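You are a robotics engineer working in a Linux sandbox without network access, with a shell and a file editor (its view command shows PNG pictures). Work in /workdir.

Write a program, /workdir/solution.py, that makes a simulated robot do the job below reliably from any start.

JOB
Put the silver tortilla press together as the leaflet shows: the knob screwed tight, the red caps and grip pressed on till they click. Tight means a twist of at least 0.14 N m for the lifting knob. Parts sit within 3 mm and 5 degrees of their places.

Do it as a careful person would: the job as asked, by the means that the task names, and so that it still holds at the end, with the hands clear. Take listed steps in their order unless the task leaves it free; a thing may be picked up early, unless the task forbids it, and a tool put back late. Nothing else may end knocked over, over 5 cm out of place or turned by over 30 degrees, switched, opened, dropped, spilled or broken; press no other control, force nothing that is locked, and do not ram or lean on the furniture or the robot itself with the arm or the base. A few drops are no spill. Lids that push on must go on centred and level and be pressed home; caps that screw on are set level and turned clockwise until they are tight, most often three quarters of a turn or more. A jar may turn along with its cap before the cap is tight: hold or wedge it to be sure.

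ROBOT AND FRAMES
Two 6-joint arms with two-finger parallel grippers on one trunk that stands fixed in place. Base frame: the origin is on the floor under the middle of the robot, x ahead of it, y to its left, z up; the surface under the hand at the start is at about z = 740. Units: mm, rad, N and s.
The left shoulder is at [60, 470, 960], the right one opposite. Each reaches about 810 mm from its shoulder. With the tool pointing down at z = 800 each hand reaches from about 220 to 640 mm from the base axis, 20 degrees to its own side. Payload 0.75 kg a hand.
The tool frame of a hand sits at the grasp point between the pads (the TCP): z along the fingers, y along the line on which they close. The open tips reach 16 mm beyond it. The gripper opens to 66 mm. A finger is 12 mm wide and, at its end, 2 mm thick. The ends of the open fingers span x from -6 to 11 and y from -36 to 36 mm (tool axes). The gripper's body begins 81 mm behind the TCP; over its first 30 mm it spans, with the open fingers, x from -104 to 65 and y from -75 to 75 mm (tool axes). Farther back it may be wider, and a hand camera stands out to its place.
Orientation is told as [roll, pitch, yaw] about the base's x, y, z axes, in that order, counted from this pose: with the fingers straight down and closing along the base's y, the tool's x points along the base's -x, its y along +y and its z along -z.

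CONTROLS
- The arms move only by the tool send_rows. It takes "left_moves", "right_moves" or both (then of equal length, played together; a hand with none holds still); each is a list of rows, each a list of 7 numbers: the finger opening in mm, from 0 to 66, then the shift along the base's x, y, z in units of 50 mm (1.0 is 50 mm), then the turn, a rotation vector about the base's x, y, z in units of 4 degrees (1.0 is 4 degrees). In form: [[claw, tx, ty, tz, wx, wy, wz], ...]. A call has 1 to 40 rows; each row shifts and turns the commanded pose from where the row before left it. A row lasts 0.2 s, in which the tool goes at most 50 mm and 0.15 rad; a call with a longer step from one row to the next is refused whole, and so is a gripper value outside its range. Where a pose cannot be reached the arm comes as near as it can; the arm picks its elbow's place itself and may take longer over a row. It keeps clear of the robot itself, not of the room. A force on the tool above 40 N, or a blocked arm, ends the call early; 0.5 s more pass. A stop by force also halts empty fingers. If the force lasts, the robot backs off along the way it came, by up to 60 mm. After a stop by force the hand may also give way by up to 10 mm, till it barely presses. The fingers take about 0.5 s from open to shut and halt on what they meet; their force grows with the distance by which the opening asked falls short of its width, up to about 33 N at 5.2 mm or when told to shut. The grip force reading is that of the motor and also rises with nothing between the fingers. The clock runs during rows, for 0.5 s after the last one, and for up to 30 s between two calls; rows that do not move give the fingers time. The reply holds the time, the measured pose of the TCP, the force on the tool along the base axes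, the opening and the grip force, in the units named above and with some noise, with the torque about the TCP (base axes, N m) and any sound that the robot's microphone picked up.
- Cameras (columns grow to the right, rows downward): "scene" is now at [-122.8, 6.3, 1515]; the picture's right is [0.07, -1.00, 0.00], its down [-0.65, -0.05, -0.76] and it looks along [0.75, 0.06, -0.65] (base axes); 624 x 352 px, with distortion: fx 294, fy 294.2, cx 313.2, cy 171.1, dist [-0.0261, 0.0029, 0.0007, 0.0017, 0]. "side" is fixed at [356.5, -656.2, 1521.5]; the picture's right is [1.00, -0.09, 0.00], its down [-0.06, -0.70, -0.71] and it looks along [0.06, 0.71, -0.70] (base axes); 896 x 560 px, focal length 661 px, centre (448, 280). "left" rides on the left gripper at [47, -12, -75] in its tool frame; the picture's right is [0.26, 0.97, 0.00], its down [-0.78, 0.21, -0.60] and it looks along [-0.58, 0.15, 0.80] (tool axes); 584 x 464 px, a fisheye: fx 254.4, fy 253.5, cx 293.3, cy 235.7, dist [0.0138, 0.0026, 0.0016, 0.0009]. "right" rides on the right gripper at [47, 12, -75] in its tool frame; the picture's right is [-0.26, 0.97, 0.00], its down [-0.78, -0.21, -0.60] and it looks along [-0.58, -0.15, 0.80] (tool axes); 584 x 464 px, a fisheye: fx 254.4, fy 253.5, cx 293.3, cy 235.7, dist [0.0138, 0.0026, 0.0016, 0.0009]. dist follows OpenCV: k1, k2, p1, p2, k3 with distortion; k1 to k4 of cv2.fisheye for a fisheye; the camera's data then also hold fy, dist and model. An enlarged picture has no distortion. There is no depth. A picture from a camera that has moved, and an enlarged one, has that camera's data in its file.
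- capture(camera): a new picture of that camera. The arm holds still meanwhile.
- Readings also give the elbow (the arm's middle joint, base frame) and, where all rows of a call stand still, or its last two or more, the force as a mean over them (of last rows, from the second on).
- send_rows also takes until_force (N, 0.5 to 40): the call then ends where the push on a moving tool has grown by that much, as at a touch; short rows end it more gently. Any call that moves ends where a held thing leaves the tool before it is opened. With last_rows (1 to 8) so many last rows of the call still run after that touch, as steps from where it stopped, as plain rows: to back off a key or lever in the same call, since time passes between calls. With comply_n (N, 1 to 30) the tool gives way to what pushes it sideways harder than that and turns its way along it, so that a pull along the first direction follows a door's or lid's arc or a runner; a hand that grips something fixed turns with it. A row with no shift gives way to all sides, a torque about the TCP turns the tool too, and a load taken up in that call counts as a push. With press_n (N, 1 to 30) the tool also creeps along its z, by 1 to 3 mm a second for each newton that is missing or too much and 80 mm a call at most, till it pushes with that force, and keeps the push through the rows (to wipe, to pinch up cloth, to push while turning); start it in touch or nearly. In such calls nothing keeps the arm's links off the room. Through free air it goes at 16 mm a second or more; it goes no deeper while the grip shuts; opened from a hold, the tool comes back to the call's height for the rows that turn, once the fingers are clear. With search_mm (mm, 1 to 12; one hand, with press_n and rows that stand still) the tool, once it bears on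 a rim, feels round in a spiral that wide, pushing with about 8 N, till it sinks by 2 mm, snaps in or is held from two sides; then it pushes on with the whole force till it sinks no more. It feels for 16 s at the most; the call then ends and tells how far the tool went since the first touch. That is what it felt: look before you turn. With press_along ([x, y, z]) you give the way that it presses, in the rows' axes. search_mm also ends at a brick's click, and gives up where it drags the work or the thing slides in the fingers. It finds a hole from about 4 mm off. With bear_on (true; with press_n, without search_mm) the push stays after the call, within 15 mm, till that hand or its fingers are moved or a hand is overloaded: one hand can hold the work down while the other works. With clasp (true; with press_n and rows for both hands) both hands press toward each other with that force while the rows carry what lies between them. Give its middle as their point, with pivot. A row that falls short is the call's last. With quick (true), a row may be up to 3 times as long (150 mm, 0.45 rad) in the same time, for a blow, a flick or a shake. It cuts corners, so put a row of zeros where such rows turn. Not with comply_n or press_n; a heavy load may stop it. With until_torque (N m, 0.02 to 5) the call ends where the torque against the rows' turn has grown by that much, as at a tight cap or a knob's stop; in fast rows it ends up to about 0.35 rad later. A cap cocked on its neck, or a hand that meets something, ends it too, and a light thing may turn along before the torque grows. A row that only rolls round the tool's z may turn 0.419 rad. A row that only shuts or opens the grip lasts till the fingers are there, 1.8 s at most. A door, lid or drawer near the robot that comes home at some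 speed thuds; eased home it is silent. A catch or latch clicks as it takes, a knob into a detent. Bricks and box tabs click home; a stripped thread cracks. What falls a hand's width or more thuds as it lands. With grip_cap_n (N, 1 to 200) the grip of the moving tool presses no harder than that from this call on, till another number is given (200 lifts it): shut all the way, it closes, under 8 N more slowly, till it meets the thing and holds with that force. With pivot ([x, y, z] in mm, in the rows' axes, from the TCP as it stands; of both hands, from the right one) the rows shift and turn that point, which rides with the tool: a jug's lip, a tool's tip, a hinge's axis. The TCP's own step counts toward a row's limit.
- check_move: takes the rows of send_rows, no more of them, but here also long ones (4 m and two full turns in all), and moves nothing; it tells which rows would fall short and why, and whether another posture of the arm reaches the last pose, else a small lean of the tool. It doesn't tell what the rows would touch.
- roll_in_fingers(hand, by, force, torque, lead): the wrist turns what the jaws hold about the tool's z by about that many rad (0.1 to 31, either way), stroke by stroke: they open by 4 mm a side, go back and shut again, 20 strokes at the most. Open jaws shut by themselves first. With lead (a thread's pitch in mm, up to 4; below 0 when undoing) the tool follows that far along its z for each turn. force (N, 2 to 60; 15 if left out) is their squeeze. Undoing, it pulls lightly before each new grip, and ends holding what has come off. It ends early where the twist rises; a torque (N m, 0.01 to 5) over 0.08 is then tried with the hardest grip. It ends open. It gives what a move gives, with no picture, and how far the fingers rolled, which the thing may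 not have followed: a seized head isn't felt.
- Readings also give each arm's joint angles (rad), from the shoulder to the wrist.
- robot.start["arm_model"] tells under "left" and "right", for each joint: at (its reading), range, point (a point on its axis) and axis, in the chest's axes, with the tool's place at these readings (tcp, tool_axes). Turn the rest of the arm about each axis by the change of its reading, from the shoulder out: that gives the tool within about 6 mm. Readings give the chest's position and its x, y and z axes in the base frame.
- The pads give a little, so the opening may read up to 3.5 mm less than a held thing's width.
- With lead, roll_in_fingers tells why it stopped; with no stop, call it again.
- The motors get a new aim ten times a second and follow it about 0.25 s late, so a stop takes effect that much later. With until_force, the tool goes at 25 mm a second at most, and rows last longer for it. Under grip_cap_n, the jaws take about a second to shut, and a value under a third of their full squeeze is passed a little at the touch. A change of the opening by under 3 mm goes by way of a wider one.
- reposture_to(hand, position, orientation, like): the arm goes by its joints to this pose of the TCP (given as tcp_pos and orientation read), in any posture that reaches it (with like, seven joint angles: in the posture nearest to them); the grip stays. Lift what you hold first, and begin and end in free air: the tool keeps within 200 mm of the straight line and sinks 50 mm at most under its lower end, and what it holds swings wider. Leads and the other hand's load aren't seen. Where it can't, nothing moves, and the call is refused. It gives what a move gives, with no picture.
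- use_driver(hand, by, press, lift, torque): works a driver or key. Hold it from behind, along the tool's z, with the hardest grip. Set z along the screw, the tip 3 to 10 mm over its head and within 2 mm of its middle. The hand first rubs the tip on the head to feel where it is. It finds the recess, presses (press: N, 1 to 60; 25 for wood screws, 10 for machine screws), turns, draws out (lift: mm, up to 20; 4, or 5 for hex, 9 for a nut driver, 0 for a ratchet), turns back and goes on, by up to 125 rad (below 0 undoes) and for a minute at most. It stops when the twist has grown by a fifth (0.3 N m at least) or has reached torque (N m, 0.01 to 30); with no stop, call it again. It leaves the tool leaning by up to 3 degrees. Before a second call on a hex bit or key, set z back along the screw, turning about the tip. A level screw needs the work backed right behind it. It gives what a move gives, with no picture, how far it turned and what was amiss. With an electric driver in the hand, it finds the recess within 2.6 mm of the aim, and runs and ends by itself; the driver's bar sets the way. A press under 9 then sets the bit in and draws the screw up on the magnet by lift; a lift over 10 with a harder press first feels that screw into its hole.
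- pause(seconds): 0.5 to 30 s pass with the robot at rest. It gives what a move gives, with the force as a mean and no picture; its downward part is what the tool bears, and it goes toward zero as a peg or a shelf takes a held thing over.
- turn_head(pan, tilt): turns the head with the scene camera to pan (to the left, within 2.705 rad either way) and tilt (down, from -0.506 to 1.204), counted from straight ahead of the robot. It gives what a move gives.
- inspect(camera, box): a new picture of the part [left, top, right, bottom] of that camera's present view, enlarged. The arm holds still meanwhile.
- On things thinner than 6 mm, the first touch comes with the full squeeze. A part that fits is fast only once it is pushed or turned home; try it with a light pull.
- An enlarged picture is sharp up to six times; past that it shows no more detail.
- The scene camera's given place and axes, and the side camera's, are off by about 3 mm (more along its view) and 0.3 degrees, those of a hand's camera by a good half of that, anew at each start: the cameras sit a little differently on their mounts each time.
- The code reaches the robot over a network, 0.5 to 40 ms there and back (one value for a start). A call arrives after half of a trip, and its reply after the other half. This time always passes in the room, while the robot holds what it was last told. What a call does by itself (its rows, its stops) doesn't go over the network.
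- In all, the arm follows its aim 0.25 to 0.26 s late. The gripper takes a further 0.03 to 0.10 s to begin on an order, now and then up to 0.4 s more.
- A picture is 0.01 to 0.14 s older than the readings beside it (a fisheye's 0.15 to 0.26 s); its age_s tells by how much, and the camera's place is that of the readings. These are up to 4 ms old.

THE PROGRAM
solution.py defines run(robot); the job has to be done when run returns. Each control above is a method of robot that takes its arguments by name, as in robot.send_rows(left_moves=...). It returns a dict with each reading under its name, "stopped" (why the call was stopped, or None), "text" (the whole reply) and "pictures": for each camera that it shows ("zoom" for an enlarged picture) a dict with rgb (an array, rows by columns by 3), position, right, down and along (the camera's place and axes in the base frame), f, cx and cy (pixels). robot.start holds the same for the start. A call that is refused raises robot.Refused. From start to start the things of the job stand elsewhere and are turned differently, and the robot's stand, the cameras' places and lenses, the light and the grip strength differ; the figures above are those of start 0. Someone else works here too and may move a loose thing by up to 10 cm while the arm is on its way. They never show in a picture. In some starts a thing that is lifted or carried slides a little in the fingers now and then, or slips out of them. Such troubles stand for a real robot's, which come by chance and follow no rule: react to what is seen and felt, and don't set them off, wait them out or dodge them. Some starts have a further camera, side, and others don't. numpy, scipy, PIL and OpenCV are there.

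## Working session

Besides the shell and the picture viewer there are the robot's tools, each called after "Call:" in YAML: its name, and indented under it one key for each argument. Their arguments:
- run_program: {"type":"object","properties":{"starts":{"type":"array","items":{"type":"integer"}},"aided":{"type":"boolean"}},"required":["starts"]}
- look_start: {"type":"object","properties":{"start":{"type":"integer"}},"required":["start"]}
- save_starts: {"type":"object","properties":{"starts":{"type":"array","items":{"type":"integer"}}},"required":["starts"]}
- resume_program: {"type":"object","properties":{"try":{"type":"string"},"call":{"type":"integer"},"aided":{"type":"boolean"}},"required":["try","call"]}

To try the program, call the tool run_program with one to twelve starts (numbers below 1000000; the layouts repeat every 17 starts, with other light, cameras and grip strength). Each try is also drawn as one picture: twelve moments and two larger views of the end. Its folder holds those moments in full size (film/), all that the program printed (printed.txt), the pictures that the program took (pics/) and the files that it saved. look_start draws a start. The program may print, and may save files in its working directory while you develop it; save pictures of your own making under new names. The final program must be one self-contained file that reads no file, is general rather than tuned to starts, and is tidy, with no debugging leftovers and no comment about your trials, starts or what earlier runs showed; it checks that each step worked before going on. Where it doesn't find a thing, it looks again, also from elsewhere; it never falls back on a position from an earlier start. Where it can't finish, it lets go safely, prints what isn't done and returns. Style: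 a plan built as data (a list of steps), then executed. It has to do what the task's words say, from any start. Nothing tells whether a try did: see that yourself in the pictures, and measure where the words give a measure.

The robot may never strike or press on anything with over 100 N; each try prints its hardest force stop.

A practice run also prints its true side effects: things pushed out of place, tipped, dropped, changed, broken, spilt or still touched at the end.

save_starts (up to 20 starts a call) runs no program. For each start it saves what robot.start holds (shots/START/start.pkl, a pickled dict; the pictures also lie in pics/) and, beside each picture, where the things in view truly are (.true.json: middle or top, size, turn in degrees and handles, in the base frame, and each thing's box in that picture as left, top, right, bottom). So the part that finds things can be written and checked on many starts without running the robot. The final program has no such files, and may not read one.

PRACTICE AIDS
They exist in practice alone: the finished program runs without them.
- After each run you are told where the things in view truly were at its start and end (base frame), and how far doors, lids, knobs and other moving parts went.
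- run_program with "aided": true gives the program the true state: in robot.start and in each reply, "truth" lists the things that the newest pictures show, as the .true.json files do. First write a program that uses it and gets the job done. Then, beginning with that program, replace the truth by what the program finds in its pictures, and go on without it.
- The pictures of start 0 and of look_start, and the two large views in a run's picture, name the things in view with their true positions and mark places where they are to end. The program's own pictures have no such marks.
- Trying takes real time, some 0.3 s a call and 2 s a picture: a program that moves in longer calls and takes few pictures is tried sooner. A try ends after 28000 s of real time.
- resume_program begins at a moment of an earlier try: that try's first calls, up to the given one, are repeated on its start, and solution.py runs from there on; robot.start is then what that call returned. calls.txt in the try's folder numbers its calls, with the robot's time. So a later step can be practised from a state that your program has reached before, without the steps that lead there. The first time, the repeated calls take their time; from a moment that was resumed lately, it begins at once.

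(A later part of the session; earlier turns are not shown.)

Call:
run_program:
  starts: [34,35,36,37,41,42,43,45,47,48,49,50]

```text
start 34: the program ran to its end; ended at 1380 s after 990 calls; force stops 3, the hardest at 42 N; side effects: none; picture: runs/044_start34/film.png
truly, at the start (base frame, mm): press base middle [558.0, 137.0, 798.0], turned -74.0 degrees; lower press plate middle [668.0, 466.0, 766.0], turned -115.0 degrees; upper press plate middle [588.0, -105.0, 772.0], turned -90.0 degrees; press lever middle [497.0, 376.0, 770.0], turned -180.0 degrees; pivot pin middle [447.0, -240.0, 792.0], turned -90.0 degrees; pivot pin middle [507.0, -240.0, 792.0], turned -90.0 degrees; pin cap middle [356.0, -176.0, 749.0], turned 55.0 degrees; pin cap middle [457.0, -153.0, 761.0], turned -89.0 degrees; lever grip middle [430.0, 387.0, 791.0], turned -92.0 degrees; lifting knob middle [679.0, -291.0, 753.0], turned 86.0 degrees; black bean box middle [497.0, -685.0, 772.0], turned -5.0 degrees; brown carton back top flap middle [386.0, -845.0, 751.0], turned to 0.0 degrees (shut 90.0, open 0.0); brown carton front top flap middle [386.0, -695.0, 742.0], turned to 0.0 degrees (shut 90.0, open 0.0); brown carton left top flap middle [382.0, -665.0, 748.0], turned to 0.0 degrees (shut 90.0, open 0.0); brown carton back wall middle [297.0, -845.0, 751.0], turned to 178.0 degrees (shut 90.0, open 0.0); brown carton middle [297.0, -695.0, 742.0], turned -90.0 degrees
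truly, at the end (base frame, mm): press base middle [361.0, -38.0, 793.0], turned -92.0 degrees; lower press plate middle [362.0, -38.0, 787.0], turned 88.0 degrees; upper press plate middle [380.0, -39.0, 801.0], turned -92.0 degrees; press lever middle [343.0, -38.0, 825.0], turned -92.0 degrees; pivot pin middle [249.0, -30.0, 814.0], turned -2.0 degrees; pivot pin middle [470.0, -38.0, 802.0], turned -2.0 degrees; pin cap middle [469.0, -75.0, 802.0], turned 178.0 degrees; pin cap middle [248.0, -67.0, 814.0], turned 178.0 degrees; lever grip middle [452.0, -42.0, 836.0], turned -92.0 degrees; lifting knob middle [325.0, 10.0, 799.0], turned 119.0 degrees; red salsa jar middle [427.0, -385.0, 776.0], turned -97.0 degrees; green salsa jar middle [472.0, -475.0, 776.0], turned -98.0 degrees; brown carton left wall middle [297.0, -665.0, 748.0], turned to 2.0 degrees (shut 90.0, open 0.0); masa flour box middle [492.0, -580.0, 777.0], turned -7.0 degrees; brown carton left bottom flap middle [212.0, -665.0, 748.0], turned to 0.0 degrees (shut 90.0, open 0.0); brown carton left top flap middle [382.0, -665.0, 748.0], turned to 0.0 degrees (shut 90.0, open 0.0)
truly, parts that move: brown carton back top flap turns from 90 (shut) to 0 (open) degrees: 0 at the start, 0 to 0 on the way, 0 at the end; brown carton front top flap turns from 90 (shut) to 0 (open) degrees: 0 at the start, 0 to 0 on the way, 0 at the end; brown carton left top flap turns from 90 (shut) to 0 (open) degrees: 0 at the start, 0 to 0 on the way, 0 at the end; brown carton back wall turns from 90 (shut) to 0 (open) degrees: 178 at the start, 178 to 178 on the way, 178 at the end; brown carton left wall turns from 90 (shut) to 0 (open) degrees: 2 at the start, 2 to 2 on the way, 2 at the end; brown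 carton left bottom flap turns from 90 (shut) to 0 (open) degrees: 0 at the start, 0 to 0 on the way, 0 at the end
[36] the cap is not where it should be
[117] the right hand finds no free way
[825] the cap has not clicked home
[884] the grip is not where it should be
DONE real 2821

start 35: the program ran to its end; ended at 1719 s after 1024 calls; force stops 1, the hardest at 41 N; side effects: kit roja was pushed out of place; picture: runs/044_start35/film.png
truly, at the start (base frame, mm): press base middle [572.0, 160.0, 798.0], turned -90.0 degrees; lower press plate middle [640.0, 357.0, 766.0], turned -176.0 degrees; upper press plate middle [588.0, -55.0, 772.0], turned -90.0 degrees; press lever middle [497.0, 426.0, 770.0], turned -180.0 degrees; pivot pin middle [447.0, -190.0, 792.0], turned -90.0 degrees; pivot pin middle [507.0, -190.0, 792.0], turned -90.0 degrees; pin cap middle [385.0, -120.0, 749.0], turned 111.0 degrees; pin cap middle [541.0, -270.0, 749.0], turned -171.0 degrees; lever grip middle [370.0, 168.0, 779.0], turned 34.0 degrees; lifting knob middle [385.0, 42.0, 753.0], turned 104.0 degrees; blue parts board middle [572.0, 160.0, 768.0], turned -90.0 degrees; red salsa jar middle [452.0, -335.0, 776.0], turned -100.0 degrees
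truly, at the end (base frame, mm): press base middle [351.0, -60.0, 793.0], turned -90.0 degrees; lower press plate middle [351.0, -59.0, 786.0], turned 90.0 degrees; upper press plate middle [370.0, -59.0, 800.0], turned -90.0 degrees; press lever middle [509.0, 314.0, 759.0], turned -120.0 degrees; pivot pin middle [460.0, -56.0, 801.0], turned -2.0 degrees; pivot pin middle [430.0, 399.0, 760.0], turned -39.0 degrees; pin cap middle [361.0, -243.0, 751.0], turned -148.0 degrees; pin cap middle [460.0, -93.0, 802.0], turned 2.0 degrees; lever grip middle [333.0, 280.0, 752.0], turned -27.0 degrees; lifting knob middle [314.0, -12.0, 799.0], turned 58.0 degrees; green salsa jar middle [472.0, -425.0, 776.0], turned -98.0 degrees; red salsa jar middle [391.0, -367.0, 776.0], turned -86.0 degrees; blue parts board middle [572.0, 160.0, 768.0], turned -90.0 degrees; press leaflet middle [877.0, 156.0, 873.0], turned -90.0 degrees; masa flour box middle [492.0, -530.0, 777.0], turned -7.0 degrees
truly, parts that move: brown carton left wall turns from 90 (shut) to 0 (open) degrees: 2 at the start, 2 to 2 on the way, 2 at the end; brown carton left bottom flap turns from 90 (shut) to 0 (open) degrees: 0 at the start, 0 to 0 on the way, 0 at the end; brown carton left top flap turns from 90 (shut) to 0 (open) degrees: 0 at the start, 0 to 0 on the way, 0 at the end; brown carton front top flap turns from 90 (shut) to 0 (open) degrees: 0 at the start, 0 to 0 on the way, 0 at the end
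[354] the upper plate is not where it should be
[503] the right fingers shut to 0 mm, not 22
[729] the right hand fell short (out of reach)
[811] the lever is not where it should be
[882] the lever is not where it should be
[953] the lever is not where it should be
[1024] the lever is not where it should be
gave up at lay the lever between the tall ears

start 36: the program ran to its end; ended at 1337 s after 974 calls; force stops 2, the hardest at 41 N; side effects: none; picture: runs/044_start36/film.png
truly, at the start (base frame, mm): press base middle [572.0, 160.0, 798.0], turned -90.0 degrees; lower press plate middle [627.0, 462.0, 766.0], turned -81.0 degrees; upper press plate middle [639.0, -44.0, 772.0], turned -94.0 degrees; press lever middle [497.0, 426.0, 770.0], turned 180.0 degrees; pivot pin middle [447.0, -190.0, 792.0], turned -90.0 degrees; pivot pin middle [507.0, -190.0, 792.0], turned -90.0 degrees; pin cap middle [447.0, -266.0, 749.0], turned -148.0 degrees; pin cap middle [481.0, -24.0, 761.0], turned -51.0 degrees; lever grip middle [624.0, 295.0, 791.0], turned 78.0 degrees; lifting knob middle [347.0, 116.0, 753.0], turned -7.0 degrees; blue parts board middle [572.0, 160.0, 768.0], turned -90.0 degrees; red salsa jar middle [452.0, -335.0, 776.0], turned -100.0 degrees
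truly, at the end (base frame, mm): press base middle [355.0, 13.0, 793.0], turned -82.0 degrees; lower press plate middle [355.0, 11.0, 787.0], turned -82.0 degrees; upper press plate middle [374.0, 15.0, 800.0], turned -82.0 degrees; press lever middle [338.0, 11.0, 825.0], turned -82.0 degrees; pivot pin middle [463.0, 32.0, 801.0], turned 8.0 degrees; pivot pin middle [243.0, 2.0, 815.0], turned 8.0 degrees; pin cap middle [249.0, -35.0, 816.0], turned 8.0 degrees; pin cap middle [468.0, -4.0, 802.0], turned 8.0 degrees; lever grip middle [446.0, 25.0, 836.0], turned 102.0 degrees; lifting knob middle [312.0, 54.0, 799.0], turned -37.0 degrees; green salsa jar middle [472.0, -425.0, 776.0], turned -98.0 degrees; brown carton left wall middle [297.0, -615.0, 748.0], turned to 2.0 degrees (shut 90.0, open 0.0); brown carton left bottom flap middle [212.0, -615.0, 748.0], turned to 0.0 degrees (shut 90.0, open 0.0); red salsa jar middle [452.0, -335.0, 776.0], turned -100.0 degrees; masa flour box middle [492.0, -530.0, 777.0], turned -7.0 degrees; brown carton left top flap middle [382.0, -615.0, 748.0], turned to 0.0 degrees (shut 90.0, open 0.0)
truly, parts that move: brown carton left wall turns from 90 (shut) to 0 (open) degrees: 2 at the start, 2 to 2 on the way, 2 at the end; brown carton left bottom flap turns from 90 (shut) to 0 (open) degrees: 0 at the start, 0 to 0 on the way, 0 at the end; brown carton left top flap turns from 90 (shut) to 0 (open) degrees: 0 at the start, 0 to 0 on the way, 0 at the end
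[41] the left hand cannot reach so far
[816] the right hand fell short (stopped in row 3 (right hand): the force on the tool 
DONE real 2675

start 37: the program ran to its end; ended at 1398 s after 1016 calls; force stops 0; side effects: none; picture: runs/044_start37/film.png
truly, at the start (base frame, mm): press base middle [613.0, 98.0, 798.0], turned 91.0 degrees; lower press plate middle [685.0, 337.0, 766.0], turned -89.0 degrees; upper press plate middle [646.0, -143.0, 772.0], turned -89.0 degrees; press lever middle [550.0, 336.0, 770.0], turned -179.0 degrees; pivot pin middle [507.0, -280.0, 792.0], turned -89.0 degrees; pivot pin middle [567.0, -279.0, 792.0], turned -89.0 degrees; pin cap middle [411.0, -176.0, 749.0], turned 23.0 degrees; pin cap middle [640.0, -340.0, 751.0], turned -16.0 degrees; lever grip middle [433.0, 273.0, 779.0], turned -26.0 degrees; lifting knob middle [485.0, -225.0, 765.0], turned -76.0 degrees; brown carton left wall middle [347.0, -715.0, 748.0], turned to 2.0 degrees (shut 90.0, open 0.0); brown carton left bottom flap middle [262.0, -715.0, 748.0], turned to 0.0 degrees (shut 90.0, open 0.0); brown carton middle [347.0, -745.0, 742.0], turned -90.0 degrees; brown carton front bottom flap middle [258.0, -745.0, 742.0], turned to 0.0 degrees (shut 90.0, open 0.0); brown carton left top flap middle [432.0, -715.0, 748.0], turned to 0.0 degrees (shut 90.0, open 0.0); brown carton front top flap middle [436.0, -745.0, 742.0], turned to 0.0 degrees (shut 90.0, open 0.0)
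truly, at the end (base frame, mm): press base middle [373.0, -67.0, 786.0], turned 94.0 degrees; lower press plate middle [374.0, -68.0, 780.0], turned -86.0 degrees; upper press plate middle [354.0, -69.0, 792.0], turned 93.0 degrees; press lever middle [388.0, -67.0, 820.0], turned 94.0 degrees; pivot pin middle [264.0, -79.0, 783.0], turned -177.0 degrees; pivot pin middle [483.0, -64.0, 820.0], turned -176.0 degrees; pin cap middle [262.0, -42.0, 784.0], turned 177.0 degrees; pin cap middle [480.0, -27.0, 820.0], turned -175.0 degrees; lever grip middle [278.0, -74.0, 820.0], turned 94.0 degrees; lifting knob middle [412.0, -113.0, 797.0], turned -112.0 degrees; red salsa jar middle [502.0, -435.0, 776.0], turned -100.0 degrees; green salsa jar middle [522.0, -525.0, 776.0], turned -98.0 degrees; brown carton left bottom flap middle [262.0, -715.0, 748.0], turned to 0.0 degrees (shut 90.0, open 0.0); brown carton left wall middle [347.0, -715.0, 748.0], turned to 2.0 degrees (shut 90.0, open 0.0); masa flour box middle [542.0, -630.0, 777.0], turned -7.0 degrees; brown carton front bottom flap middle [258.0, -745.0, 742.0], turned to 0.0 degrees (shut 90.0, open 0.0)
truly, parts that move: brown carton left wall turns from 90 (shut) to 0 (open) degrees: 2 at the start, 2 to 2 on the way, 2 at the end; brown carton left bottom flap turns from 90 (shut) to 0 (open) degrees: 0 at the start, 0 to 0 on the way, 0 at the end; brown carton front bottom flap turns from 90 (shut) to 0 (open) degrees: 0 at the start, 0 to 0 on the way, 0 at the end; brown carton left top flap turns from 90 (shut) to 0 (open) degrees: 0 at the start, 0 to 0 on the way, 0 at the end; brown carton front top flap turns from 90 (shut) to 0 (open) degrees: 0 at the start, 0 to 0 on the way, 0 at the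 end
[367] the pin is not where it should be
[459] the cap is not where it should be
DONE real 2732

start 41: the program ran to its end; ended at 1100 s after 743 calls; force stops 0; side effects: none; picture: runs/044_start41/film.png
truly, at the start (base frame, mm): press base middle [488.0, 266.0, 798.0], turned -83.0 degrees; lower press plate middle [636.0, 554.0, 766.0], turned -10.0 degrees; upper press plate middle [587.0, 45.0, 772.0], turned -90.0 degrees; press lever middle [497.0, 526.0, 770.0], turned -180.0 degrees; pivot pin middle [447.0, -90.0, 792.0], turned -90.0 degrees; pivot pin middle [507.0, -90.0, 792.0], turned -90.0 degrees; pin cap middle [694.0, 180.0, 761.0], turned 173.0 degrees; pin cap middle [431.0, -174.0, 749.0], turned -136.0 degrees; lever grip middle [722.0, 289.0, 791.0], turned -85.0 degrees; lifting knob middle [379.0, -30.0, 753.0], turned 122.0 degrees; red salsa jar middle [452.0, -235.0, 776.0], turned -100.0 degrees; blue parts board middle [572.0, 260.0, 768.0], turned -90.0 degrees; green salsa jar middle [472.0, -325.0, 776.0], turned -98.0 degrees; masa flour box middle [492.0, -430.0, 777.0], turned -7.0 degrees
truly, at the end (base frame, mm): press base middle [379.0, 85.0, 793.0], turned -88.0 degrees; lower press plate middle [380.0, 84.0, 787.0], turned -88.0 degrees; upper press plate middle [398.0, 87.0, 801.0], turned -88.0 degrees; press lever middle [361.0, 85.0, 825.0], turned -88.0 degrees; pivot pin middle [488.0, 93.0, 802.0], turned 2.0 degrees; pivot pin middle [267.0, 85.0, 814.0], turned 2.0 degrees; pin cap middle [268.0, 48.0, 814.0], turned -178.0 degrees; pin cap middle [489.0, 56.0, 802.0], turned -178.0 degrees; lever grip middle [470.0, 90.0, 836.0], turned -96.0 degrees; lifting knob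 middle [340.0, 132.0, 799.0], turned -50.0 degrees; brown carton left wall middle [297.0, -515.0, 748.0], turned to 2.0 degrees (shut 90.0, open 0.0); brown carton left bottom flap middle [212.0, -515.0, 748.0], turned to 0.0 degrees (shut 90.0, open 0.0); brown carton middle [297.0, -545.0, 742.0], turned -90.0 degrees; brown carton front bottom flap middle [208.0, -545.0, 742.0], turned to 0.0 degrees (shut 90.0, open 0.0); brown carton left top flap middle [382.0, -515.0, 748.0], turned to 0.0 degrees (shut 90.0, open 0.0); brown carton front top flap middle [386.0, -545.0, 742.0], turned to 0.0 degrees (shut 90.0, open 0.0)
truly, parts that move: brown carton left wall turns from 90 (shut) to 0 (open) degrees: 2 at the start, 2 to 2 on the way, 2 at the end; brown carton left bottom flap turns from 90 (shut) to 0 (open) degrees: 0 at the start, 0 to 0 on the way, 0 at the end; brown carton left top flap turns from 90 (shut) to 0 (open) degrees: 0 at the start, 0 to 0 on the way, 0 at the end; brown carton front bottom flap turns from 90 (shut) to 0 (open) degrees: 0 at the start, 0 to 0 on the way, 0 at the end; brown carton front top flap turns from 90 (shut) to 0 (open) degrees: 0 at the start, 0 to 0 on the way, 0 at the end
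DONE real 2332

start 42: the program ran to its end; ended at 61 s after 28 calls; force stops 0; side effects: none; picture: runs/044_start42/film.png
truly, at the start (base frame, mm): press base middle [496.0, 255.0, 798.0], turned 88.0 degrees; lower press plate middle [632.0, 525.0, 766.0], turned -90.0 degrees; upper press plate middle [617.0, 25.0, 772.0], turned 178.0 degrees; press lever middle [497.0, 526.0, 770.0], turned -180.0 degrees; pivot pin middle [447.0, -90.0, 792.0], turned -90.0 degrees; pivot pin middle [507.0, -90.0, 792.0], turned -90.0 degrees; pin cap middle [422.0, -165.0, 749.0], turned -21.0 degrees; pin cap middle [371.0, 20.0, 749.0], turned -36.0 degrees; lever grip middle [367.0, 109.0, 752.0], turned 92.0 degrees; lifting knob middle [654.0, -163.0, 753.0], turned -45.0 degrees; red salsa jar middle [452.0, -235.0, 776.0], turned -100.0 degrees; green salsa jar middle [472.0, -325.0, 776.0], turned -98.0 degrees; blue parts board middle [572.0, 260.0, 768.0], turned -90.0 degrees; masa flour box middle [492.0, -430.0, 777.0], turned -7.0 degrees
truly, at the end (base frame, mm): press base middle [496.0, 255.0, 798.0], turned 88.0 degrees; lower press plate middle [632.0, 525.0, 766.0], turned -90.0 degrees; upper press plate middle [617.0, 25.0, 772.0], turned 178.0 degrees; press lever middle [497.0, 526.0, 770.0], turned -180.0 degrees; pivot pin middle [447.0, -90.0, 792.0], turned -90.0 degrees; pivot pin middle [507.0, -90.0, 792.0], turned -90.0 degrees; pin cap middle [422.0, -165.0, 749.0], turned -21.0 degrees; pin cap middle [371.0, 20.0, 749.0], turned -36.0 degrees; lever grip middle [367.0, 109.0, 752.0], turned 92.0 degrees; lifting knob middle [654.0, -163.0, 753.0], turned -45.0 degrees; brown carton left wall middle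 [297.0, -515.0, 748.0], turned to 2.0 degrees (shut 90.0, open 0.0); brown carton left bottom flap middle [212.0, -515.0, 748.0], turned to 0.0 degrees (shut 90.0, open 0.0); brown carton middle [297.0, -545.0, 742.0], turned -90.0 degrees; brown carton front bottom flap middle [208.0, -545.0, 742.0], turned to 0.0 degrees (shut 90.0, open 0.0); brown carton left top flap middle [382.0, -515.0, 748.0], turned to 0.0 degrees (shut 90.0, open 0.0); brown carton front top flap middle [386.0, -545.0, 742.0], turned to 0.0 degrees (shut 90.0, open 0.0)
truly, parts that move: brown carton left wall turns from 90 (shut) to 0 (open) degrees: 2 at the start, 2 to 2 on the way, 2 at the end; brown carton left bottom flap turns from 90 (shut) to 0 (open) degrees: 0 at the start, 0 to 0 on the way, 0 at the end; brown carton left top flap turns from 90 (shut) to 0 (open) degrees: 0 at the start, 0 to 0 on the way, 0 at the end; brown carton front bottom flap turns from 90 (shut) to 0 (open) degrees: 0 at the start, 0 to 0 on the way, 0 at the end; brown carton front top flap turns from 90 (shut) to 0 (open) degrees: 0 at the start, 0 to 0 on the way, 0 at the end
CRASH :105: error: (-215:Assertion failed) total >= 0 && (depth == CV_32S || depth == CV_32F) in function 'pointPolygonTest'

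start 43: the program ran to its end; ended at 847 s after 643 calls; force stops 5, the hardest at 50 N; side effects: none; picture: runs/044_start43/film.png
truly, at the start (base frame, mm): press base middle [572.0, 210.0, 798.0], turned -90.0 degrees; lower press plate middle [647.0, 507.0, 766.0], turned 92.0 degrees; upper press plate middle [588.0, -5.0, 772.0], turned -90.0 degrees; press lever middle [497.0, 476.0, 770.0], turned -180.0 degrees; pivot pin middle [447.0, -140.0, 792.0], turned -90.0 degrees; pivot pin middle [507.0, -140.0, 792.0], turned -90.0 degrees; pin cap middle [394.0, -181.0, 749.0], turned 134.0 degrees; pin cap middle [375.0, -33.0, 749.0], turned 74.0 degrees; lever grip middle [366.0, 131.0, 779.0], turned -29.0 degrees; lifting knob middle [339.0, -127.0, 753.0], turned -104.0 degrees; red salsa jar middle [452.0, -285.0, 776.0], turned -100.0 degrees; green salsa jar middle [472.0, -375.0, 776.0], turned -98.0 degrees; blue parts board middle [572.0, 210.0, 768.0], turned -90.0 degrees
truly, at the end (base frame, mm): press base middle [355.0, 8.0, 793.0], turned -92.0 degrees; lower press plate middle [357.0, 8.0, 787.0], turned -92.0 degrees; upper press plate middle [375.0, 7.0, 801.0], turned -93.0 degrees; press lever middle [497.0, 475.0, 770.0], turned -180.0 degrees; pivot pin middle [448.0, -140.0, 792.0], turned -108.0 degrees; pivot pin middle [410.0, 234.0, 757.0], turned 136.0 degrees; pin cap middle [556.0, -37.0, 761.0], turned 136.0 degrees; pin cap middle [477.0, -233.0, 749.0], turned 80.0 degrees; lever grip middle [355.0, 364.0, 779.0], turned -7.0 degrees; lifting knob middle [293.0, 187.0, 755.0], turned -38.0 degrees; red salsa jar middle [463.0, -289.0, 776.0], turned -102.0 degrees; green salsa jar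 middle [472.0, -375.0, 776.0], turned -98.0 degrees; masa flour box middle [492.0, -480.0, 777.0], turned -7.0 degrees; blue parts board middle [572.0, 210.0, 768.0], turned -90.0 degrees; brown carton left top flap middle [382.0, -565.0, 748.0], turned to 0.0 degrees (shut 90.0, open 0.0); black bean box middle [497.0, -585.0, 772.0], turned -5.0 degrees
truly, parts that move: brown carton left wall turns from 90 (shut) to 0 (open) degrees: 2 at the start, 2 to 2 on the way, 2 at the end; brown carton left bottom flap turns from 90 (shut) to 0 (open) degrees: 0 at the start, 0 to 0 on the way, 0 at the end; brown carton left top flap turns from 90 (shut) to 0 (open) degrees: 0 at the start, 0 to 0 on the way, 0 at the end; brown carton front bottom flap turns from 90 (shut) to 0 (open) degrees: 0 at the start, 0 to 0 on the way, 0 at the end; brown carton front top flap turns from 90 (shut) to 0 (open) degrees: 0 at the start, 0 to 0 on the way, 0 at the end
[120] the right hand fell short (stopped in row 5 (right hand): the force on the tool 
[318] the left hand fell short (stopped in row 4 (left hand): the held thing left the 
[543] the left hand fell short (stopped in row 9 (left hand): the held thing left the 
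[569] the pin is not where it should be
[603] the pin is not where it should be
[623] the pin is not where it should be
[643] the pin is not where it should be
gave up at push a pin through the hinge

start 45: the program ran to its end; ended at 1287 s after 929 calls; force stops 0; side effects: none; picture: runs/044_start45/film.png
truly, at the start (base frame, mm): press base middle [623.0, 195.0, 798.0], turned 89.0 degrees; lower press plate middle [632.0, 425.0, 766.0], turned -90.0 degrees; upper press plate middle [572.0, -5.0, 772.0], turned 93.0 degrees; press lever middle [497.0, 426.0, 770.0], turned -180.0 degrees; pivot pin middle [447.0, -190.0, 792.0], turned -90.0 degrees; pivot pin middle [507.0, -190.0, 792.0], turned -90.0 degrees; pin cap middle [575.0, -262.0, 749.0], turned -85.0 degrees; pin cap middle [427.0, -81.0, 761.0], turned -162.0 degrees; lever grip middle [367.0, 55.0, 779.0], turned 99.0 degrees; lifting knob middle [427.0, 96.0, 765.0], turned -87.0 degrees; blue parts board middle [572.0, 160.0, 768.0], turned -90.0 degrees; red salsa jar middle [452.0, -335.0, 776.0], turned -100.0 degrees; green salsa jar middle [472.0, -425.0, 776.0], turned -98.0 degrees
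truly, at the end (base frame, mm): press base middle [376.0, 93.0, 793.0], turned 88.0 degrees; lower press plate middle [375.0, 93.0, 787.0], turned -92.0 degrees; upper press plate middle [354.0, 93.0, 796.0], turned 88.0 degrees; press lever middle [386.0, 92.0, 828.0], turned 89.0 degrees; pivot pin middle [266.0, 91.0, 778.0], turned 178.0 degrees; pivot pin middle [481.0, 86.0, 838.0], turned -6.0 degrees; pin cap middle [482.0, 123.0, 838.0], turned 178.0 degrees; pin cap middle [267.0, 128.0, 778.0], turned -2.0 degrees; lever grip middle [277.0, 94.0, 816.0], turned 85.0 degrees; lifting knob middle [407.0, 44.0, 807.0], turned -107.0 degrees; green salsa jar middle [472.0, -425.0, 776.0], turned -98.0 degrees; brown carton left wall middle [297.0, -615.0, 748.0], turned to 2.0 degrees (shut 90.0, open 0.0); brown carton left bottom flap middle [212.0, -615.0, 748.0], turned to 0.0 degrees (shut 90.0, open 0.0); red salsa jar middle [452.0, -335.0, 776.0], turned -100.0 degrees; masa flour box middle [492.0, -530.0, 777.0], turned -7.0 degrees; brown carton left top flap middle [382.0, -615.0, 748.0], turned to 0.0 degrees (shut 90.0, open 0.0)
truly, parts that move: brown carton left wall turns from 90 (shut) to 0 (open) degrees: 2 at the start, 2 to 2 on the way, 2 at the end; brown carton left bottom flap turns from 90 (shut) to 0 (open) degrees: 0 at the start, 0 to 0 on the way, 0 at the end; brown carton left top flap turns from 90 (shut) to 0 (open) degrees: 0 at the start, 0 to 0 on the way, 0 at the end
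[703] the cap has slid too far in the fingers
[795] the cap has not clicked home
DONE real 2607

start 47: the program ran to its end; ended at 1219 s after 844 calls; force stops 0; side effects: none; picture: runs/044_start47/film.png
truly, at the start (base frame, mm): press base middle [574.0, 273.0, 798.0], turned -90.0 degrees; lower press plate middle [630.0, 525.0, 766.0], turned 93.0 degrees; upper press plate middle [590.0, 58.0, 772.0], turned -90.0 degrees; press lever middle [500.0, 539.0, 770.0], turned 180.0 degrees; pivot pin middle [449.0, -77.0, 792.0], turned -90.0 degrees; pivot pin middle [509.0, -77.0, 792.0], turned -90.0 degrees; pin cap middle [659.0, -174.0, 749.0], turned -132.0 degrees; pin cap middle [444.0, -152.0, 749.0], turned -39.0 degrees; lever grip middle [370.0, 72.0, 779.0], turned 91.0 degrees; lifting knob middle [395.0, 275.0, 753.0], turned -81.0 degrees; red salsa jar middle [452.0, -235.0, 776.0], turned -100.0 degrees; blue parts board middle [574.0, 273.0, 768.0], turned -90.0 degrees; green salsa jar middle [472.0, -325.0, 776.0], turned -98.0 degrees
truly, at the end (base frame, mm): press base middle [375.0, 78.0, 793.0], turned -90.0 degrees; lower press plate middle [375.0, 78.0, 787.0], turned 90.0 degrees; upper press plate middle [394.0, 76.0, 801.0], turned -89.0 degrees; press lever middle [357.0, 78.0, 825.0], turned -89.0 degrees; pivot pin middle [484.0, 82.0, 802.0], turned 0.0 degrees; pivot pin middle [263.0, 81.0, 814.0], turned 0.0 degrees; pin cap middle [263.0, 44.0, 815.0], turned 180.0 degrees; pin cap middle [485.0, 45.0, 802.0], turned -180.0 degrees; lever grip middle [466.0, 80.0, 836.0], turned -108.0 degrees; lifting knob middle [337.0, 122.0, 799.0], turned -60.0 degrees; brown carton left wall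 middle [297.0, -515.0, 748.0], turned to 2.0 degrees (shut 90.0, open 0.0); brown carton left bottom flap middle [212.0, -515.0, 748.0], turned to 0.0 degrees (shut 90.0, open 0.0); brown carton middle [297.0, -545.0, 742.0], turned -90.0 degrees; brown carton front bottom flap middle [208.0, -545.0, 742.0], turned to 0.0 degrees (shut 90.0, open 0.0); brown carton left top flap middle [382.0, -515.0, 748.0], turned to 0.0 degrees (shut 90.0, open 0.0); brown carton front top flap middle [386.0, -545.0, 742.0], turned to 0.0 degrees (shut 90.0, open 0.0)
truly, parts that move: brown carton left wall turns from 90 (shut) to 0 (open) degrees: 2 at the start, 2 to 2 on the way, 2 at the end; brown carton left bottom flap turns from 90 (shut) to 0 (open) degrees: 0 at the start, 0 to 0 on the way, 0 at the end; brown carton left top flap turns from 90 (shut) to 0 (open) degrees: 0 at the start, 0 to 0 on the way, 0 at the end; brown carton front bottom flap turns from 90 (shut) to 0 (open) degrees: 0 at the start, 0 to 0 on the way, 0 at the end; brown carton front top flap turns from 90 (shut) to 0 (open) degrees: 0 at the start, 0 to 0 on the way, 0 at the end
[261] the lower plate is no longer in the fingers
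DONE real 2547

start 48: the program ran to its end; ended at 2069 s after 1082 calls; force stops 1, the hardest at 48 N; side effects: none; picture: runs/044_start48/film.png
truly, at the start (base frame, mm): press base middle [572.0, 72.0, 798.0], turned -90.0 degrees; lower press plate middle [631.0, 359.0, 766.0], turned 105.0 degrees; upper press plate middle [587.0, -143.0, 772.0], turned -90.0 degrees; press lever middle [497.0, 337.0, 770.0], turned 180.0 degrees; pivot pin middle [447.0, -278.0, 792.0], turned -90.0 degrees; pivot pin middle [507.0, -278.0, 792.0], turned -90.0 degrees; pin cap middle [434.0, -107.0, 761.0], turned -26.0 degrees; pin cap middle [424.0, -57.0, 761.0], turned 101.0 degrees; lever grip middle [416.0, 350.0, 791.0], turned 16.0 degrees; lifting knob middle [692.0, -328.0, 753.0], turned 151.0 degrees; blue parts board middle [572.0, 72.0, 768.0], turned -90.0 degrees
truly, at the end (base frame, mm): press base middle [360.0, -55.0, 793.0], turned -90.0 degrees; lower press plate middle [360.0, -55.0, 787.0], turned 91.0 degrees; upper press plate middle [379.0, -54.0, 801.0], turned -90.0 degrees; press lever middle [290.0, 211.0, 749.0], turned 149.0 degrees; pivot pin middle [340.0, 173.0, 748.0], turned -152.0 degrees; pivot pin middle [469.0, -51.0, 802.0], turned 0.0 degrees; pin cap middle [469.0, -88.0, 802.0], turned 180.0 degrees; pin cap middle [350.0, -249.0, 749.0], turned 84.0 degrees; lever grip middle [416.0, 350.0, 791.0], turned 16.0 degrees; lifting knob middle [323.0, -7.0, 799.0], turned 78.0 degrees; red salsa jar middle [452.0, -435.0, 776.0], turned -100.0 degrees; green salsa jar middle [472.0, -525.0, 776.0], turned -98.0 degrees; masa flour box middle [492.0, -630.0, 777.0], turned -7.0 degrees; brown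 carton left wall middle [297.0, -715.0, 748.0], turned to 2.0 degrees (shut 90.0, open 0.0); brown carton left bottom flap middle [212.0, -715.0, 748.0], turned to 0.0 degrees (shut 90.0, open 0.0); brown carton left top flap middle [382.0, -715.0, 748.0], turned to 0.0 degrees (shut 90.0, open 0.0)
truly, parts that move: brown carton left wall turns from 90 (shut) to 0 (open) degrees: 2 at the start, 2 to 2 on the way, 2 at the end; brown carton left bottom flap turns from 90 (shut) to 0 (open) degrees: 0 at the start, 0 to 0 on the way, 0 at the end; brown carton left top flap turns from 90 (shut) to 0 (open) degrees: 0 at the start, 0 to 0 on the way, 0 at the end; brown carton front top flap turns from 90 (shut) to 0 (open) degrees: 0 at the start, 0 to 0 on the way, 0 at the end
[58] the cap is not where it should be
[664] the right hand fell short (out of reach)
[746] the lever is not where it should be
[832] the lever is nowhere to be seen
[913] the lever is not where it should be
[996] the lever is not where it should be
[1082] the lever is nowhere to be seen
gave up at lay the lever between the tall ears

start 49: the program ran to its end; ended at 1532 s after 1161 calls; force stops 1, the hardest at 40 N; side effects: none; picture: runs/044_start49/film.png
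truly, at the start (base frame, mm): press base middle [572.0, 160.0, 798.0], turned -90.0 degrees; lower press plate middle [665.0, 450.0, 766.0], turned 90.0 degrees; upper press plate middle [588.0, -55.0, 772.0], turned -90.0 degrees; press lever middle [497.0, 426.0, 770.0], turned -180.0 degrees; pivot pin middle [447.0, -190.0, 792.0], turned -90.0 degrees; pivot pin middle [507.0, -190.0, 792.0], turned -90.0 degrees; pin cap middle [423.0, -85.0, 761.0], turned -23.0 degrees; pin cap middle [723.0, -201.0, 761.0], turned -138.0 degrees; lever grip middle [378.0, 260.0, 779.0], turned 57.0 degrees; lifting knob middle [360.0, -147.0, 753.0], turned -158.0 degrees; brown carton front top flap middle [386.0, -645.0, 742.0], turned to 0.0 degrees (shut 90.0, open 0.0); brown carton left top flap middle [382.0, -615.0, 748.0], turned to 0.0 degrees (shut 90.0, open 0.0); brown carton left wall middle [297.0, -615.0, 748.0], turned to 2.0 degrees (shut 90.0, open 0.0); brown carton back top flap middle [386.0, -795.0, 751.0], turned to 0.0 degrees (shut 90.0, open 0.0); brown carton back wall middle [297.0, -795.0, 751.0], turned to 178.0 degrees (shut 90.0, open 0.0); black bean box middle [497.0, -635.0, 772.0], turned -5.0 degrees
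truly, at the end (base frame, mm): press base middle [356.0, -64.0, 793.0], turned -95.0 degrees; lower press plate middle [356.0, -65.0, 787.0], turned 86.0 degrees; upper press plate middle [375.0, -67.0, 801.0], turned -94.0 degrees; press lever middle [338.0, -64.0, 825.0], turned -95.0 degrees; pivot pin middle [244.0, -51.0, 815.0], turned -4.0 degrees; pivot pin middle [466.0, -70.0, 801.0], turned -5.0 degrees; pin cap middle [463.0, -107.0, 801.0], turned 175.0 degrees; pin cap middle [241.0, -88.0, 815.0], turned 177.0 degrees; lever grip middle [446.0, -73.0, 836.0], turned -99.0 degrees; lifting knob middle [323.0, -16.0, 800.0], turned 29.0 degrees; red salsa jar middle [414.0, -348.0, 776.0], turned -95.0 degrees; green salsa jar middle [472.0, -425.0, 776.0], turned -98.0 degrees; brown carton left wall middle [297.0, -615.0, 748.0], turned to 2.0 degrees (shut 90.0, open 0.0); brown carton left bottom flap middle [212.0, -615.0, 748.0], turned to 0.0 degrees (shut 90.0, open 0.0); masa flour box middle [492.0, -530.0, 777.0], turned -7.0 degrees; brown carton left top flap middle [382.0, -615.0, 748.0], turned to 0.0 degrees (shut 90.0, open 0.0)
truly, parts that move: brown carton front top flap turns from 90 (shut) to 0 (open) degrees: 0 at the start, 0 to 0 on the way, 0 at the end; brown carton left top flap turns from 90 (shut) to 0 (open) degrees: 0 at the start, 0 to 0 on the way, 0 at the end; brown carton left wall turns from 90 (shut) to 0 (open) degrees: 2 at the start, 2 to 2 on the way, 2 at the end; brown carton back top flap turns from 90 (shut) to 0 (open) degrees: 0 at the start, 0 to 0 on the way, 0 at the end; brown carton back wall turns from 90 (shut) to 0 (open) degrees: 178 at the start, 178 to 178 on the way, 178 at the end; brown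 carton left bottom flap turns from 90 (shut) to 0 (open) degrees: 0 at the start, 0 to 0 on the way, 0 at the end
[166] the pin is no longer in the fingers
[539] the left hand cannot follow a straight way
[992] the cap has not clicked home
DONE real 3001

start 50: the program ran to its end; ended at 1578 s after 1233 calls; force stops 0; side effects: none; picture: runs/044_start50/film.png
truly, at the start (base frame, mm): press base middle [622.0, 160.0, 798.0], turned -90.0 degrees; lower press plate middle [718.0, 509.0, 766.0], turned -112.0 degrees; upper press plate middle [638.0, -55.0, 772.0], turned -90.0 degrees; press lever middle [547.0, 426.0, 770.0], turned -180.0 degrees; pivot pin middle [497.0, -190.0, 792.0], turned -90.0 degrees; pivot pin middle [557.0, -190.0, 792.0], turned -90.0 degrees; pin cap middle [400.0, -148.0, 749.0], turned -116.0 degrees; pin cap middle [521.0, -247.0, 749.0], turned 42.0 degrees; lever grip middle [543.0, 276.0, 791.0], turned -161.0 degrees; lifting knob middle [401.0, 60.0, 753.0], turned -176.0 degrees; blue parts board middle [622.0, 160.0, 768.0], turned -90.0 degrees; red salsa jar middle [502.0, -335.0, 776.0], turned -100.0 degrees; green salsa jar middle [522.0, -425.0, 776.0], turned -98.0 degrees
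truly, at the end (base frame, mm): press base middle [326.0, -42.0, 786.0], turned -93.0 degrees; lower press plate middle [326.0, -43.0, 780.0], turned 87.0 degrees; upper press plate middle [347.0, -43.0, 792.0], turned -93.0 degrees; press lever middle [311.0, -41.0, 820.0], turned -92.0 degrees; pivot pin middle [216.0, -33.0, 819.0], turned -3.0 degrees; pivot pin middle [436.0, -43.0, 783.0], turned -3.0 degrees; pin cap middle [434.0, -80.0, 783.0], turned -3.0 degrees; pin cap middle [215.0, -70.0, 820.0], turned 178.0 degrees; lever grip middle [421.0, -46.0, 820.0], turned -92.0 degrees; lifting knob middle [294.0, 7.0, 797.0], turned 170.0 degrees; brown carton left bottom flap middle [262.0, -615.0, 748.0], turned to 0.0 degrees (shut 90.0, open 0.0); brown carton left wall middle [347.0, -615.0, 748.0], turned to 2.0 degrees (shut 90.0, open 0.0); red salsa jar middle [502.0, -335.0, 776.0], turned -100.0 degrees; green salsa jar middle [522.0, -425.0, 776.0], turned -98.0 degrees; brown carton front bottom flap middle [258.0, -645.0, 742.0], turned to 0.0 degrees (shut 90.0, open 0.0); brown carton middle [347.0, -645.0, 742.0], turned -90.0 degrees
truly, parts that move: brown carton left bottom flap turns from 90 (shut) to 0 (open) degrees: 0 at the start, 0 to 0 on the way, 0 at the end; brown carton left wall turns from 90 (shut) to 0 (open) degrees: 2 at the start, 2 to 2 on the way, 2 at the end; brown carton front bottom flap turns from 90 (shut) to 0 (open) degrees: 0 at the start, 0 to 0 on the way, 0 at the end; brown carton left top flap turns from 90 (shut) to 0 (open) degrees: 0 at the start, 0 to 0 on the way, 0 at the end; brown carton front top flap turns from 90 (shut) to 0 (open) degrees: 0 at the start, 0 to 0 on the way, 0 at the end
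[140] the right hand fell short (stopped in row 6 (right hand): the held thing left th
[203] the pin is not where it should be
[1028] the right hand fell short (out of reach)
DONE real 3001
```

```bash
cd /workdir; ls runs/044_start34 | grep -v -E '^(lk|st|tr)_'; cat runs/044_start34/printed.txt | head; for s in 34 35 36 37 41 42 43 45 47 48 49 50; do echo == $s; grep -E 'TROUBLE' runs/044_start$s/log.txt | cut -c1-230; done; tail -20 runs/044_start42/log.txt | cut -c1-200; grep -c '^==' /tmp/stress1.txt; grep -E '!!!|Traceback' -B1 /tmp/stress1.txt | cut -c1-400
```

```text
calls.pk
calls.txt
film
film.png
log.txt
ov
pics
printed.txt
solution.py
[36] the cap is not where it should be
[117] the right hand finds no free way
[825] the cap has not clicked home
[884] the grip is not where it should be
DONE real 2821
== 34
[36 88/471] TROUBLE the cap is not where it should be @ bring_near park hop pick take approach look
[117 181/706] TROUBLE the right hand finds no free way @ bring_near park hop put go travel
[825 1146/2458] TROUBLE the cap has not clicked home @ press_on
[884 1234/2601] TROUBLE the grip is not where it should be @ press_on bring fetch hop pick look
== 35
[354 527/1320] TROUBLE the upper plate is not where it should be @ lay_plate bring fetch pick take approach look
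[503 712/1697] TROUBLE the right fingers shut to 0 mm, not 22 @ press_on bring fetch pick take pinch
[729 1067/2211] TROUBLE the right hand fell short (out of reach) @ lay_lever bring come_in call_other watch go travel carry_out
[811 1244/2650] TROUBLE the lever is not where it should be @ lay_lever bring fetch picks glance look
[882 1396/2943] TROUBLE the lever is not where it should be @ lay_lever bring fetch picks glance look
[953 1563/3252] TROUBLE the lever is not where it should be @ lay_lever bring fetch picks glance look
[1024 1718/3531] TROUBLE the lever is not where it should be @ lay_lever bring fetch picks glance look
== 36
[41 94/456] TROUBLE the left hand cannot reach so far @ bring_near park hop put go travel
[816 1132/2332] TROUBLE the right hand fell short (stopped in row 3 (right hand): the force on the tool passed its limit at 41 N (the readings are from after the stop); the commanded pose is now the measured one) @ press_on bring 
== 37
[367 509/1365] TROUBLE the pin is not where it should be @ slip_in bring come_in call_other look look
[459 630/1574] TROUBLE the cap is not where it should be @ press_on bring fetch pick look
== 41
== 42
== 43
[120 206/694] TROUBLE the right hand fell short (stopped in row 5 (right hand): the force on the tool passed its limit at 43 N (the readings are from after the stop); the commanded pose is now the measured one) @ bring_near park h
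[318 451/1195] TROUBLE the left hand fell short (stopped in row 4 (left hand): the held thing left the tool; the commanded pose is now the measured one) @ bring_near haul_base slide carry_out
[543 725/1751] TROUBLE the left hand fell short (stopped in row 9 (left hand): the held thing left the tool; the commanded pose is now the measured one) @ slip_in bring come_in go travel carry_out
[569 752/1802] TROUBLE the pin is not where it should be @ slip_in bring fetch clear park picks glance look
[603 793/1890] TROUBLE the pin is not where it should be @ slip_in bring fetch clear park hop pick take approach look
[623 821/1935] TROUBLE the pin is not where it should be @ slip_in bring fetch clear park hop pick take approach look
[643 847/1977] TROUBLE the pin is not where it should be @ slip_in bring fetch clear park hop pick take approach look
== 45
[703 998/2099] TROUBLE the cap has slid too far in the fingers @ press_on bring come_in
[795 1109/2308] TROUBLE the cap has not clicked home @ press_on
== 47
[261 382/1125] TROUBLE the lower plate is no longer in the fingers @ lay_plate bring fetch pick look
== 48
[58 115/520] TROUBLE the cap is not where it should be @ bring_near park hop pick take approach look
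[664 941/2020] TROUBLE the right hand fell short (out of reach) @ lay_lever bring come_in call_other watch go travel carry_out
[746 1114/2441] TROUBLE the lever is not where it should be @ lay_lever bring fetch clear park picks glance look
[832 1354/2916] TROUBLE the lever is nowhere to be seen @ survey
[913 1581/3307] TROUBLE the lever is not where it should be @ lay_lever bring fetch picks glance look
[996 1813/3680] TROUBLE the lever is not where it should be @ lay_lever bring fetch picks glance look
[1082 2069/4080] TROUBLE the lever is nowhere to be seen @ survey
== 49
[166 249/727] TROUBLE the pin is no longer in the fingers @ bring_near park hop pick look
[539 670/1602] TROUBLE the left hand cannot follow a straight way @ slip_in insert thrust push slide
[992 1304/2624] TROUBLE the cap has not clicked home @ press_on
== 50
[140 215/662] TROUBLE the right hand fell short (stopped in row 6 (right hand): the held thing left the tool; the commanded pose is now the measured one) @ bring_near park hop pick slide carry_out
[203 292/848] TROUBLE the pin is not where it should be @ bring_near park hop pick take approach look
[1028 1340/2595] TROUBLE the right hand fell short (out of reach) @ press_on insert steer slide carry_out
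[28 8/429] Traceback (most recent call last):
  File "solution.py", line 2925, in run
    reason = carry_through(job, step, seat, fresh=i == 0)
  File "solution.py", line 2784, in carry_through
    return step(job, seat)
  File "solution.py", line 2561, in bring_near
    job.park(part, zone)
    ~~~~~~~~^^^^^^^^^^^^
  File "solution.py", line 2217, in park
    clear = not busy and self.room.in_holder(part.kind, part.T) or outside(zone, part.kind, part.T)
                                                                   ~~~~~~~^^^^^^^^^^^^^^^^^^^^^^^^^
  File "solution.py", line 1705, in outside
    return apart(zone, points[::3]) > margin + 85 * (points[:, 2].max() > 810)
           ~~~~~^^^^^^^^^^^^^^^^^^^
  File "solution.py", line 1012, in apart
    return min([-cv2.pointPolygonTest(patch, (float(x), float(y)), True) for patch in zone for x, y, _ in points] + [1e3])
                 ~~~~~~~~~~~~~~~~~~~~^^^^^^^^^^^^^^^^^^^^^^^^^^^^^^^^^^^
cv2.error: OpenCV(4.12.0) /io/opencv/modules/imgproc/src/geometry.cpp:105: error: (-215:Assertion failed) total >= 0 && (depth == CV_32S || depth == CV_32F) in function 'pointPolygonTest'


50
== 106 (4): cpu 20 sim 5 looks 0 [moved upper plate (581,-106,-90)->(602,-50,-94)][moved base (368,204,160)->(328,226,158)]
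 !!! the base cannot be brought to where both hands reach it @ bring_near:263
--
== 107 (5): cpu 37 sim 717 looks 155 [moved grip (329,175,-3 t91)->(285,177,-10 t91)][moved knob (549,-320,3)->(599,-322,-4)] | R cap(344,-138,10) s0 c0.3 ->(291,-218,45) | R upper(519,-118,-84) s30 c1.7 drag(480,-149,-84) ->(302,-336,30) | R pin(448,-248,9) s75 c1.9 ->(290,-98,90 t83) | L pin(292,-99,93 t83) s-75 c0.3 ->(255,202,30 t83) | R pin(508,-247,9) s75 c1.9 ->(290,-98,90 t83) | L pin(293,
== 108 (6): cpu 17 sim 5 looks 0 [moved cap (484,-343,-16)->(412,-359,-23)][moved base (468,100,83)->(411,88,89)]Traceback (most recent call last):
--
== 110 (8): cpu 56 sim 127 looks 28 [moved upper plate (624,44,177)->(611,0,162)][moved knob (661,-165,-0)->(606,-174,10)] | L grip(336,106,3 t91) s60 c1.2 ->(238,-0,-150) | R grip(236,-1,-150) s-48 c0.4 ->(397,-234,120 t90) | L cap(377,19,-10) s0 c0.3 ->(338,259,-15) | R upper(611,0,162) s-30 c2.8 drag(613,-50,137) | R knob(606,-174,10) s20 c0.3 ->(477,-201,-90) | R upper(615,-47,136) s-30 c2.9 d
 !!! no hand can pick up the upper plate @ bring_near:259 park:239 picks:215
--
== 123 (4): cpu 26 sim 67 looks 10 [moved upper plate (574,-108,-90)->(613,-29,-98)][moved cap (501,-327,11)->(446,-332,24)] | L grip(426,386,-5) s-60 c0.4 ->(359,-173,90 t90) | L upper(613,-29,-98) s40 c4.4 drag(487,85,-148) | L base(360,201,160) s-50 c0.4
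 !!! the base cannot be brought to where both hands reach it @ bring_near:263
--
== 126 (7): cpu 48 sim 687 looks 142 [moved cap (698,184,17)->(651,174,22)][moved cap (433,-172,-12)->(423,-239,-30)] | L knob(382,-27,-0) s-20 c0.4 ->(355,384,0) | L upper(570,48,-90) s40 c2.7 drag(450,98,-90) ->(305,482,150) | L base(491,270,-83) s-40 c0.3 | L base(435,174,-37) s30 c0.4 | L lower(641,560,170) s0 c0.4 =>c0.4 w | L upper(303,483,155) s15 c0.3 =>c0.4 rho482 w | L pin(450,-88,-10) s
== 127 (8): cpu 12 sim 5 looks 0 [moved lower plate (633,519,90)->(616,432,99)][moved cap (420,-174,-9)->(349,-190,-12)]Traceback (most recent call last):
--
== 130 (11): cpu 39 sim 554 looks 115 [moved knob (424,101,-7)->(426,34,-5)] | R grip(364,60,4) s60 c1.4 ->(290,-94,-0 t90) | L knob(426,34,-5) s-20 c0.4 ->(348,286,-30) | L upper(589,1,93) s-40 c1.3 drag(507,39,68) | L upper(509,41,68) s-30 c1.9 drag(458,89,68) ->(298,388,-30) | L base(620,201,89) s15 c1.6 | L lower(630,432,90) s15 c0.5 =>c0.6 w | L upper(302,388,-29) s-15 c0.4 =>c0.4 rho454 w | 
 !!! the right hand finds no free way @ press_on:367 bring:190 fetch:270 hop:223 put:57 put:65 go:121 travel:114
--
== 132 (13): cpu 6 sim 5 looks 0 [moved base (573,272,-90)->(613,207,-82)][moved cap (660,-173,-16)->(615,-166,-4)]
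 !!! the base cannot be brought to where both hands reach it @ bring_near:263
--
== 135 (16): cpu 34 sim 712 looks 158 [moved cap (526,-237,-12)->(434,-240,8)][moved upper plate (620,-44,-90)->(574,-62,-113)] | L grip(545,286,-7) s0 c0.3 ->(403,349,-15) | L knob(404,69,0) s0 c0.3 ->(404,249,-30) | L upper(574,-62,-113) s40 c0.9 drag(539,-26,-113) | L upper(532,-22,-107) s50 c2.3 drag(442,72,-107) ->(353,351,-30) | R pin(562,-180,10) s-60 c0.5 ->(366,-225,120 t83) | R pin(502,-
== 136 (0): cpu 10 sim 5 looks 0 [moved cap (460,-164,6)->(471,-114,11)][moved base (560,129,-74)->(511,122,-76)]Traceback (most recent call last):
--
== 138 (2): cpu 62 sim 395 looks 92 [moved lower plate (625,466,100)->(603,418,116)][moved grip (623,298,-15)->(633,397,9)] | L knob(342,116,-0) s0 c0.3 ->(348,200,-45) | R cap(479,-25,-17) s20 c0.3 ->(349,-200,-75) | R upper(617,-43,-94) s40 c1.5 drag(495,-89,-94) | R upper(498,-92,-89) s15 c2.5 drag(351,-63,-89) ->(299,-297,30) | R pin(505,-193,10) s-60 c0.4 ->(254,20,-30 t83) | L pin(251,25,-29
 !!! the right hand finds no free way @ press_on:367 bring:191 come_in:84 go:121 travel:114
--
== 139 (3): cpu 56 sim 714 looks 155 [moved base (616,90,91)->(561,8,106)][moved grip (435,265,-6)->(393,271,-0)] | R cap(412,-186,13) s-40 c0.4 ->(350,140,-90) | R knob(487,-236,-8) s0 c0.3 ->(415,-260,30) | R upper(629,-153,-89) s30 c2.5 drag(502,-180,-89) ->(386,-378,30) | R base(561,8,106) s-15 c0.3 | L lower(690,331,-89) s-15 c1.0 =>c0.6 w | R upper(385,-378,33) s-30 c0.4 =>c0.4 rho482 w | R 
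== 140 (4): cpu 12 sim 5 looks 0 [moved knob (379,-246,0)->(322,-292,-10)][moved cap (500,-318,11)->(586,-315,4)]Traceback (most recent call last):
--
== 143 (7): cpu 89 sim 710 looks 147 [moved base (486,275,-83)->(536,320,-83)][moved grip (723,299,-16)->(722,215,-6)] | L knob(377,-22,-0) s20 c0.3 ->(350,289,60) | L upper(565,53,-90) s40 c2.4 drag(465,136,-90) ->(301,711,30) | L base(536,320,-83) s50 c0.8 | L base(438,199,-36) s30 c0.4 | L lower(637,565,170) s0 c0.4 =>c0.4 w | L upper(306,716,22) s15 c0.4 =>c0.4 rho483 w | L pin(446,-82,-10) s-
== 144 (8): cpu 21 sim 5 looks 0 [moved lower plate (637,523,90)->(607,461,91)][moved cap (373,16,-10)->(421,-68,-14)]Traceback (most recent call last):
--
== 148 (12): cpu 83 sim 763 looks 162 [moved cap (751,-265,0)->(677,-202,-21)][moved cap (702,-302,15)->(626,-367,40)] | R knob(411,-170,-3) s0 c0.3 ->(349,-234,45) | R upper(564,-108,-90) s30 c2.1 drag(460,-143,-90) ->(289,-335,0) | R pin(445,-244,-13) s-60 c0.4 ->(254,66,-30 t83) | L pin(256,66,-28 t83) s75 c0.3 ->(268,151,60 t83) | R pin(505,-244,5) s-60 c0.4 ->(254,66,-30 t83) | L pin(253,69,-
== 149 (13): cpu 28 sim 5 looks 0 [moved grip (376,69,3)->(326,83,15)][moved upper plate (575,57,-90)->(604,18,-103)]Traceback (most recent call last):
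```

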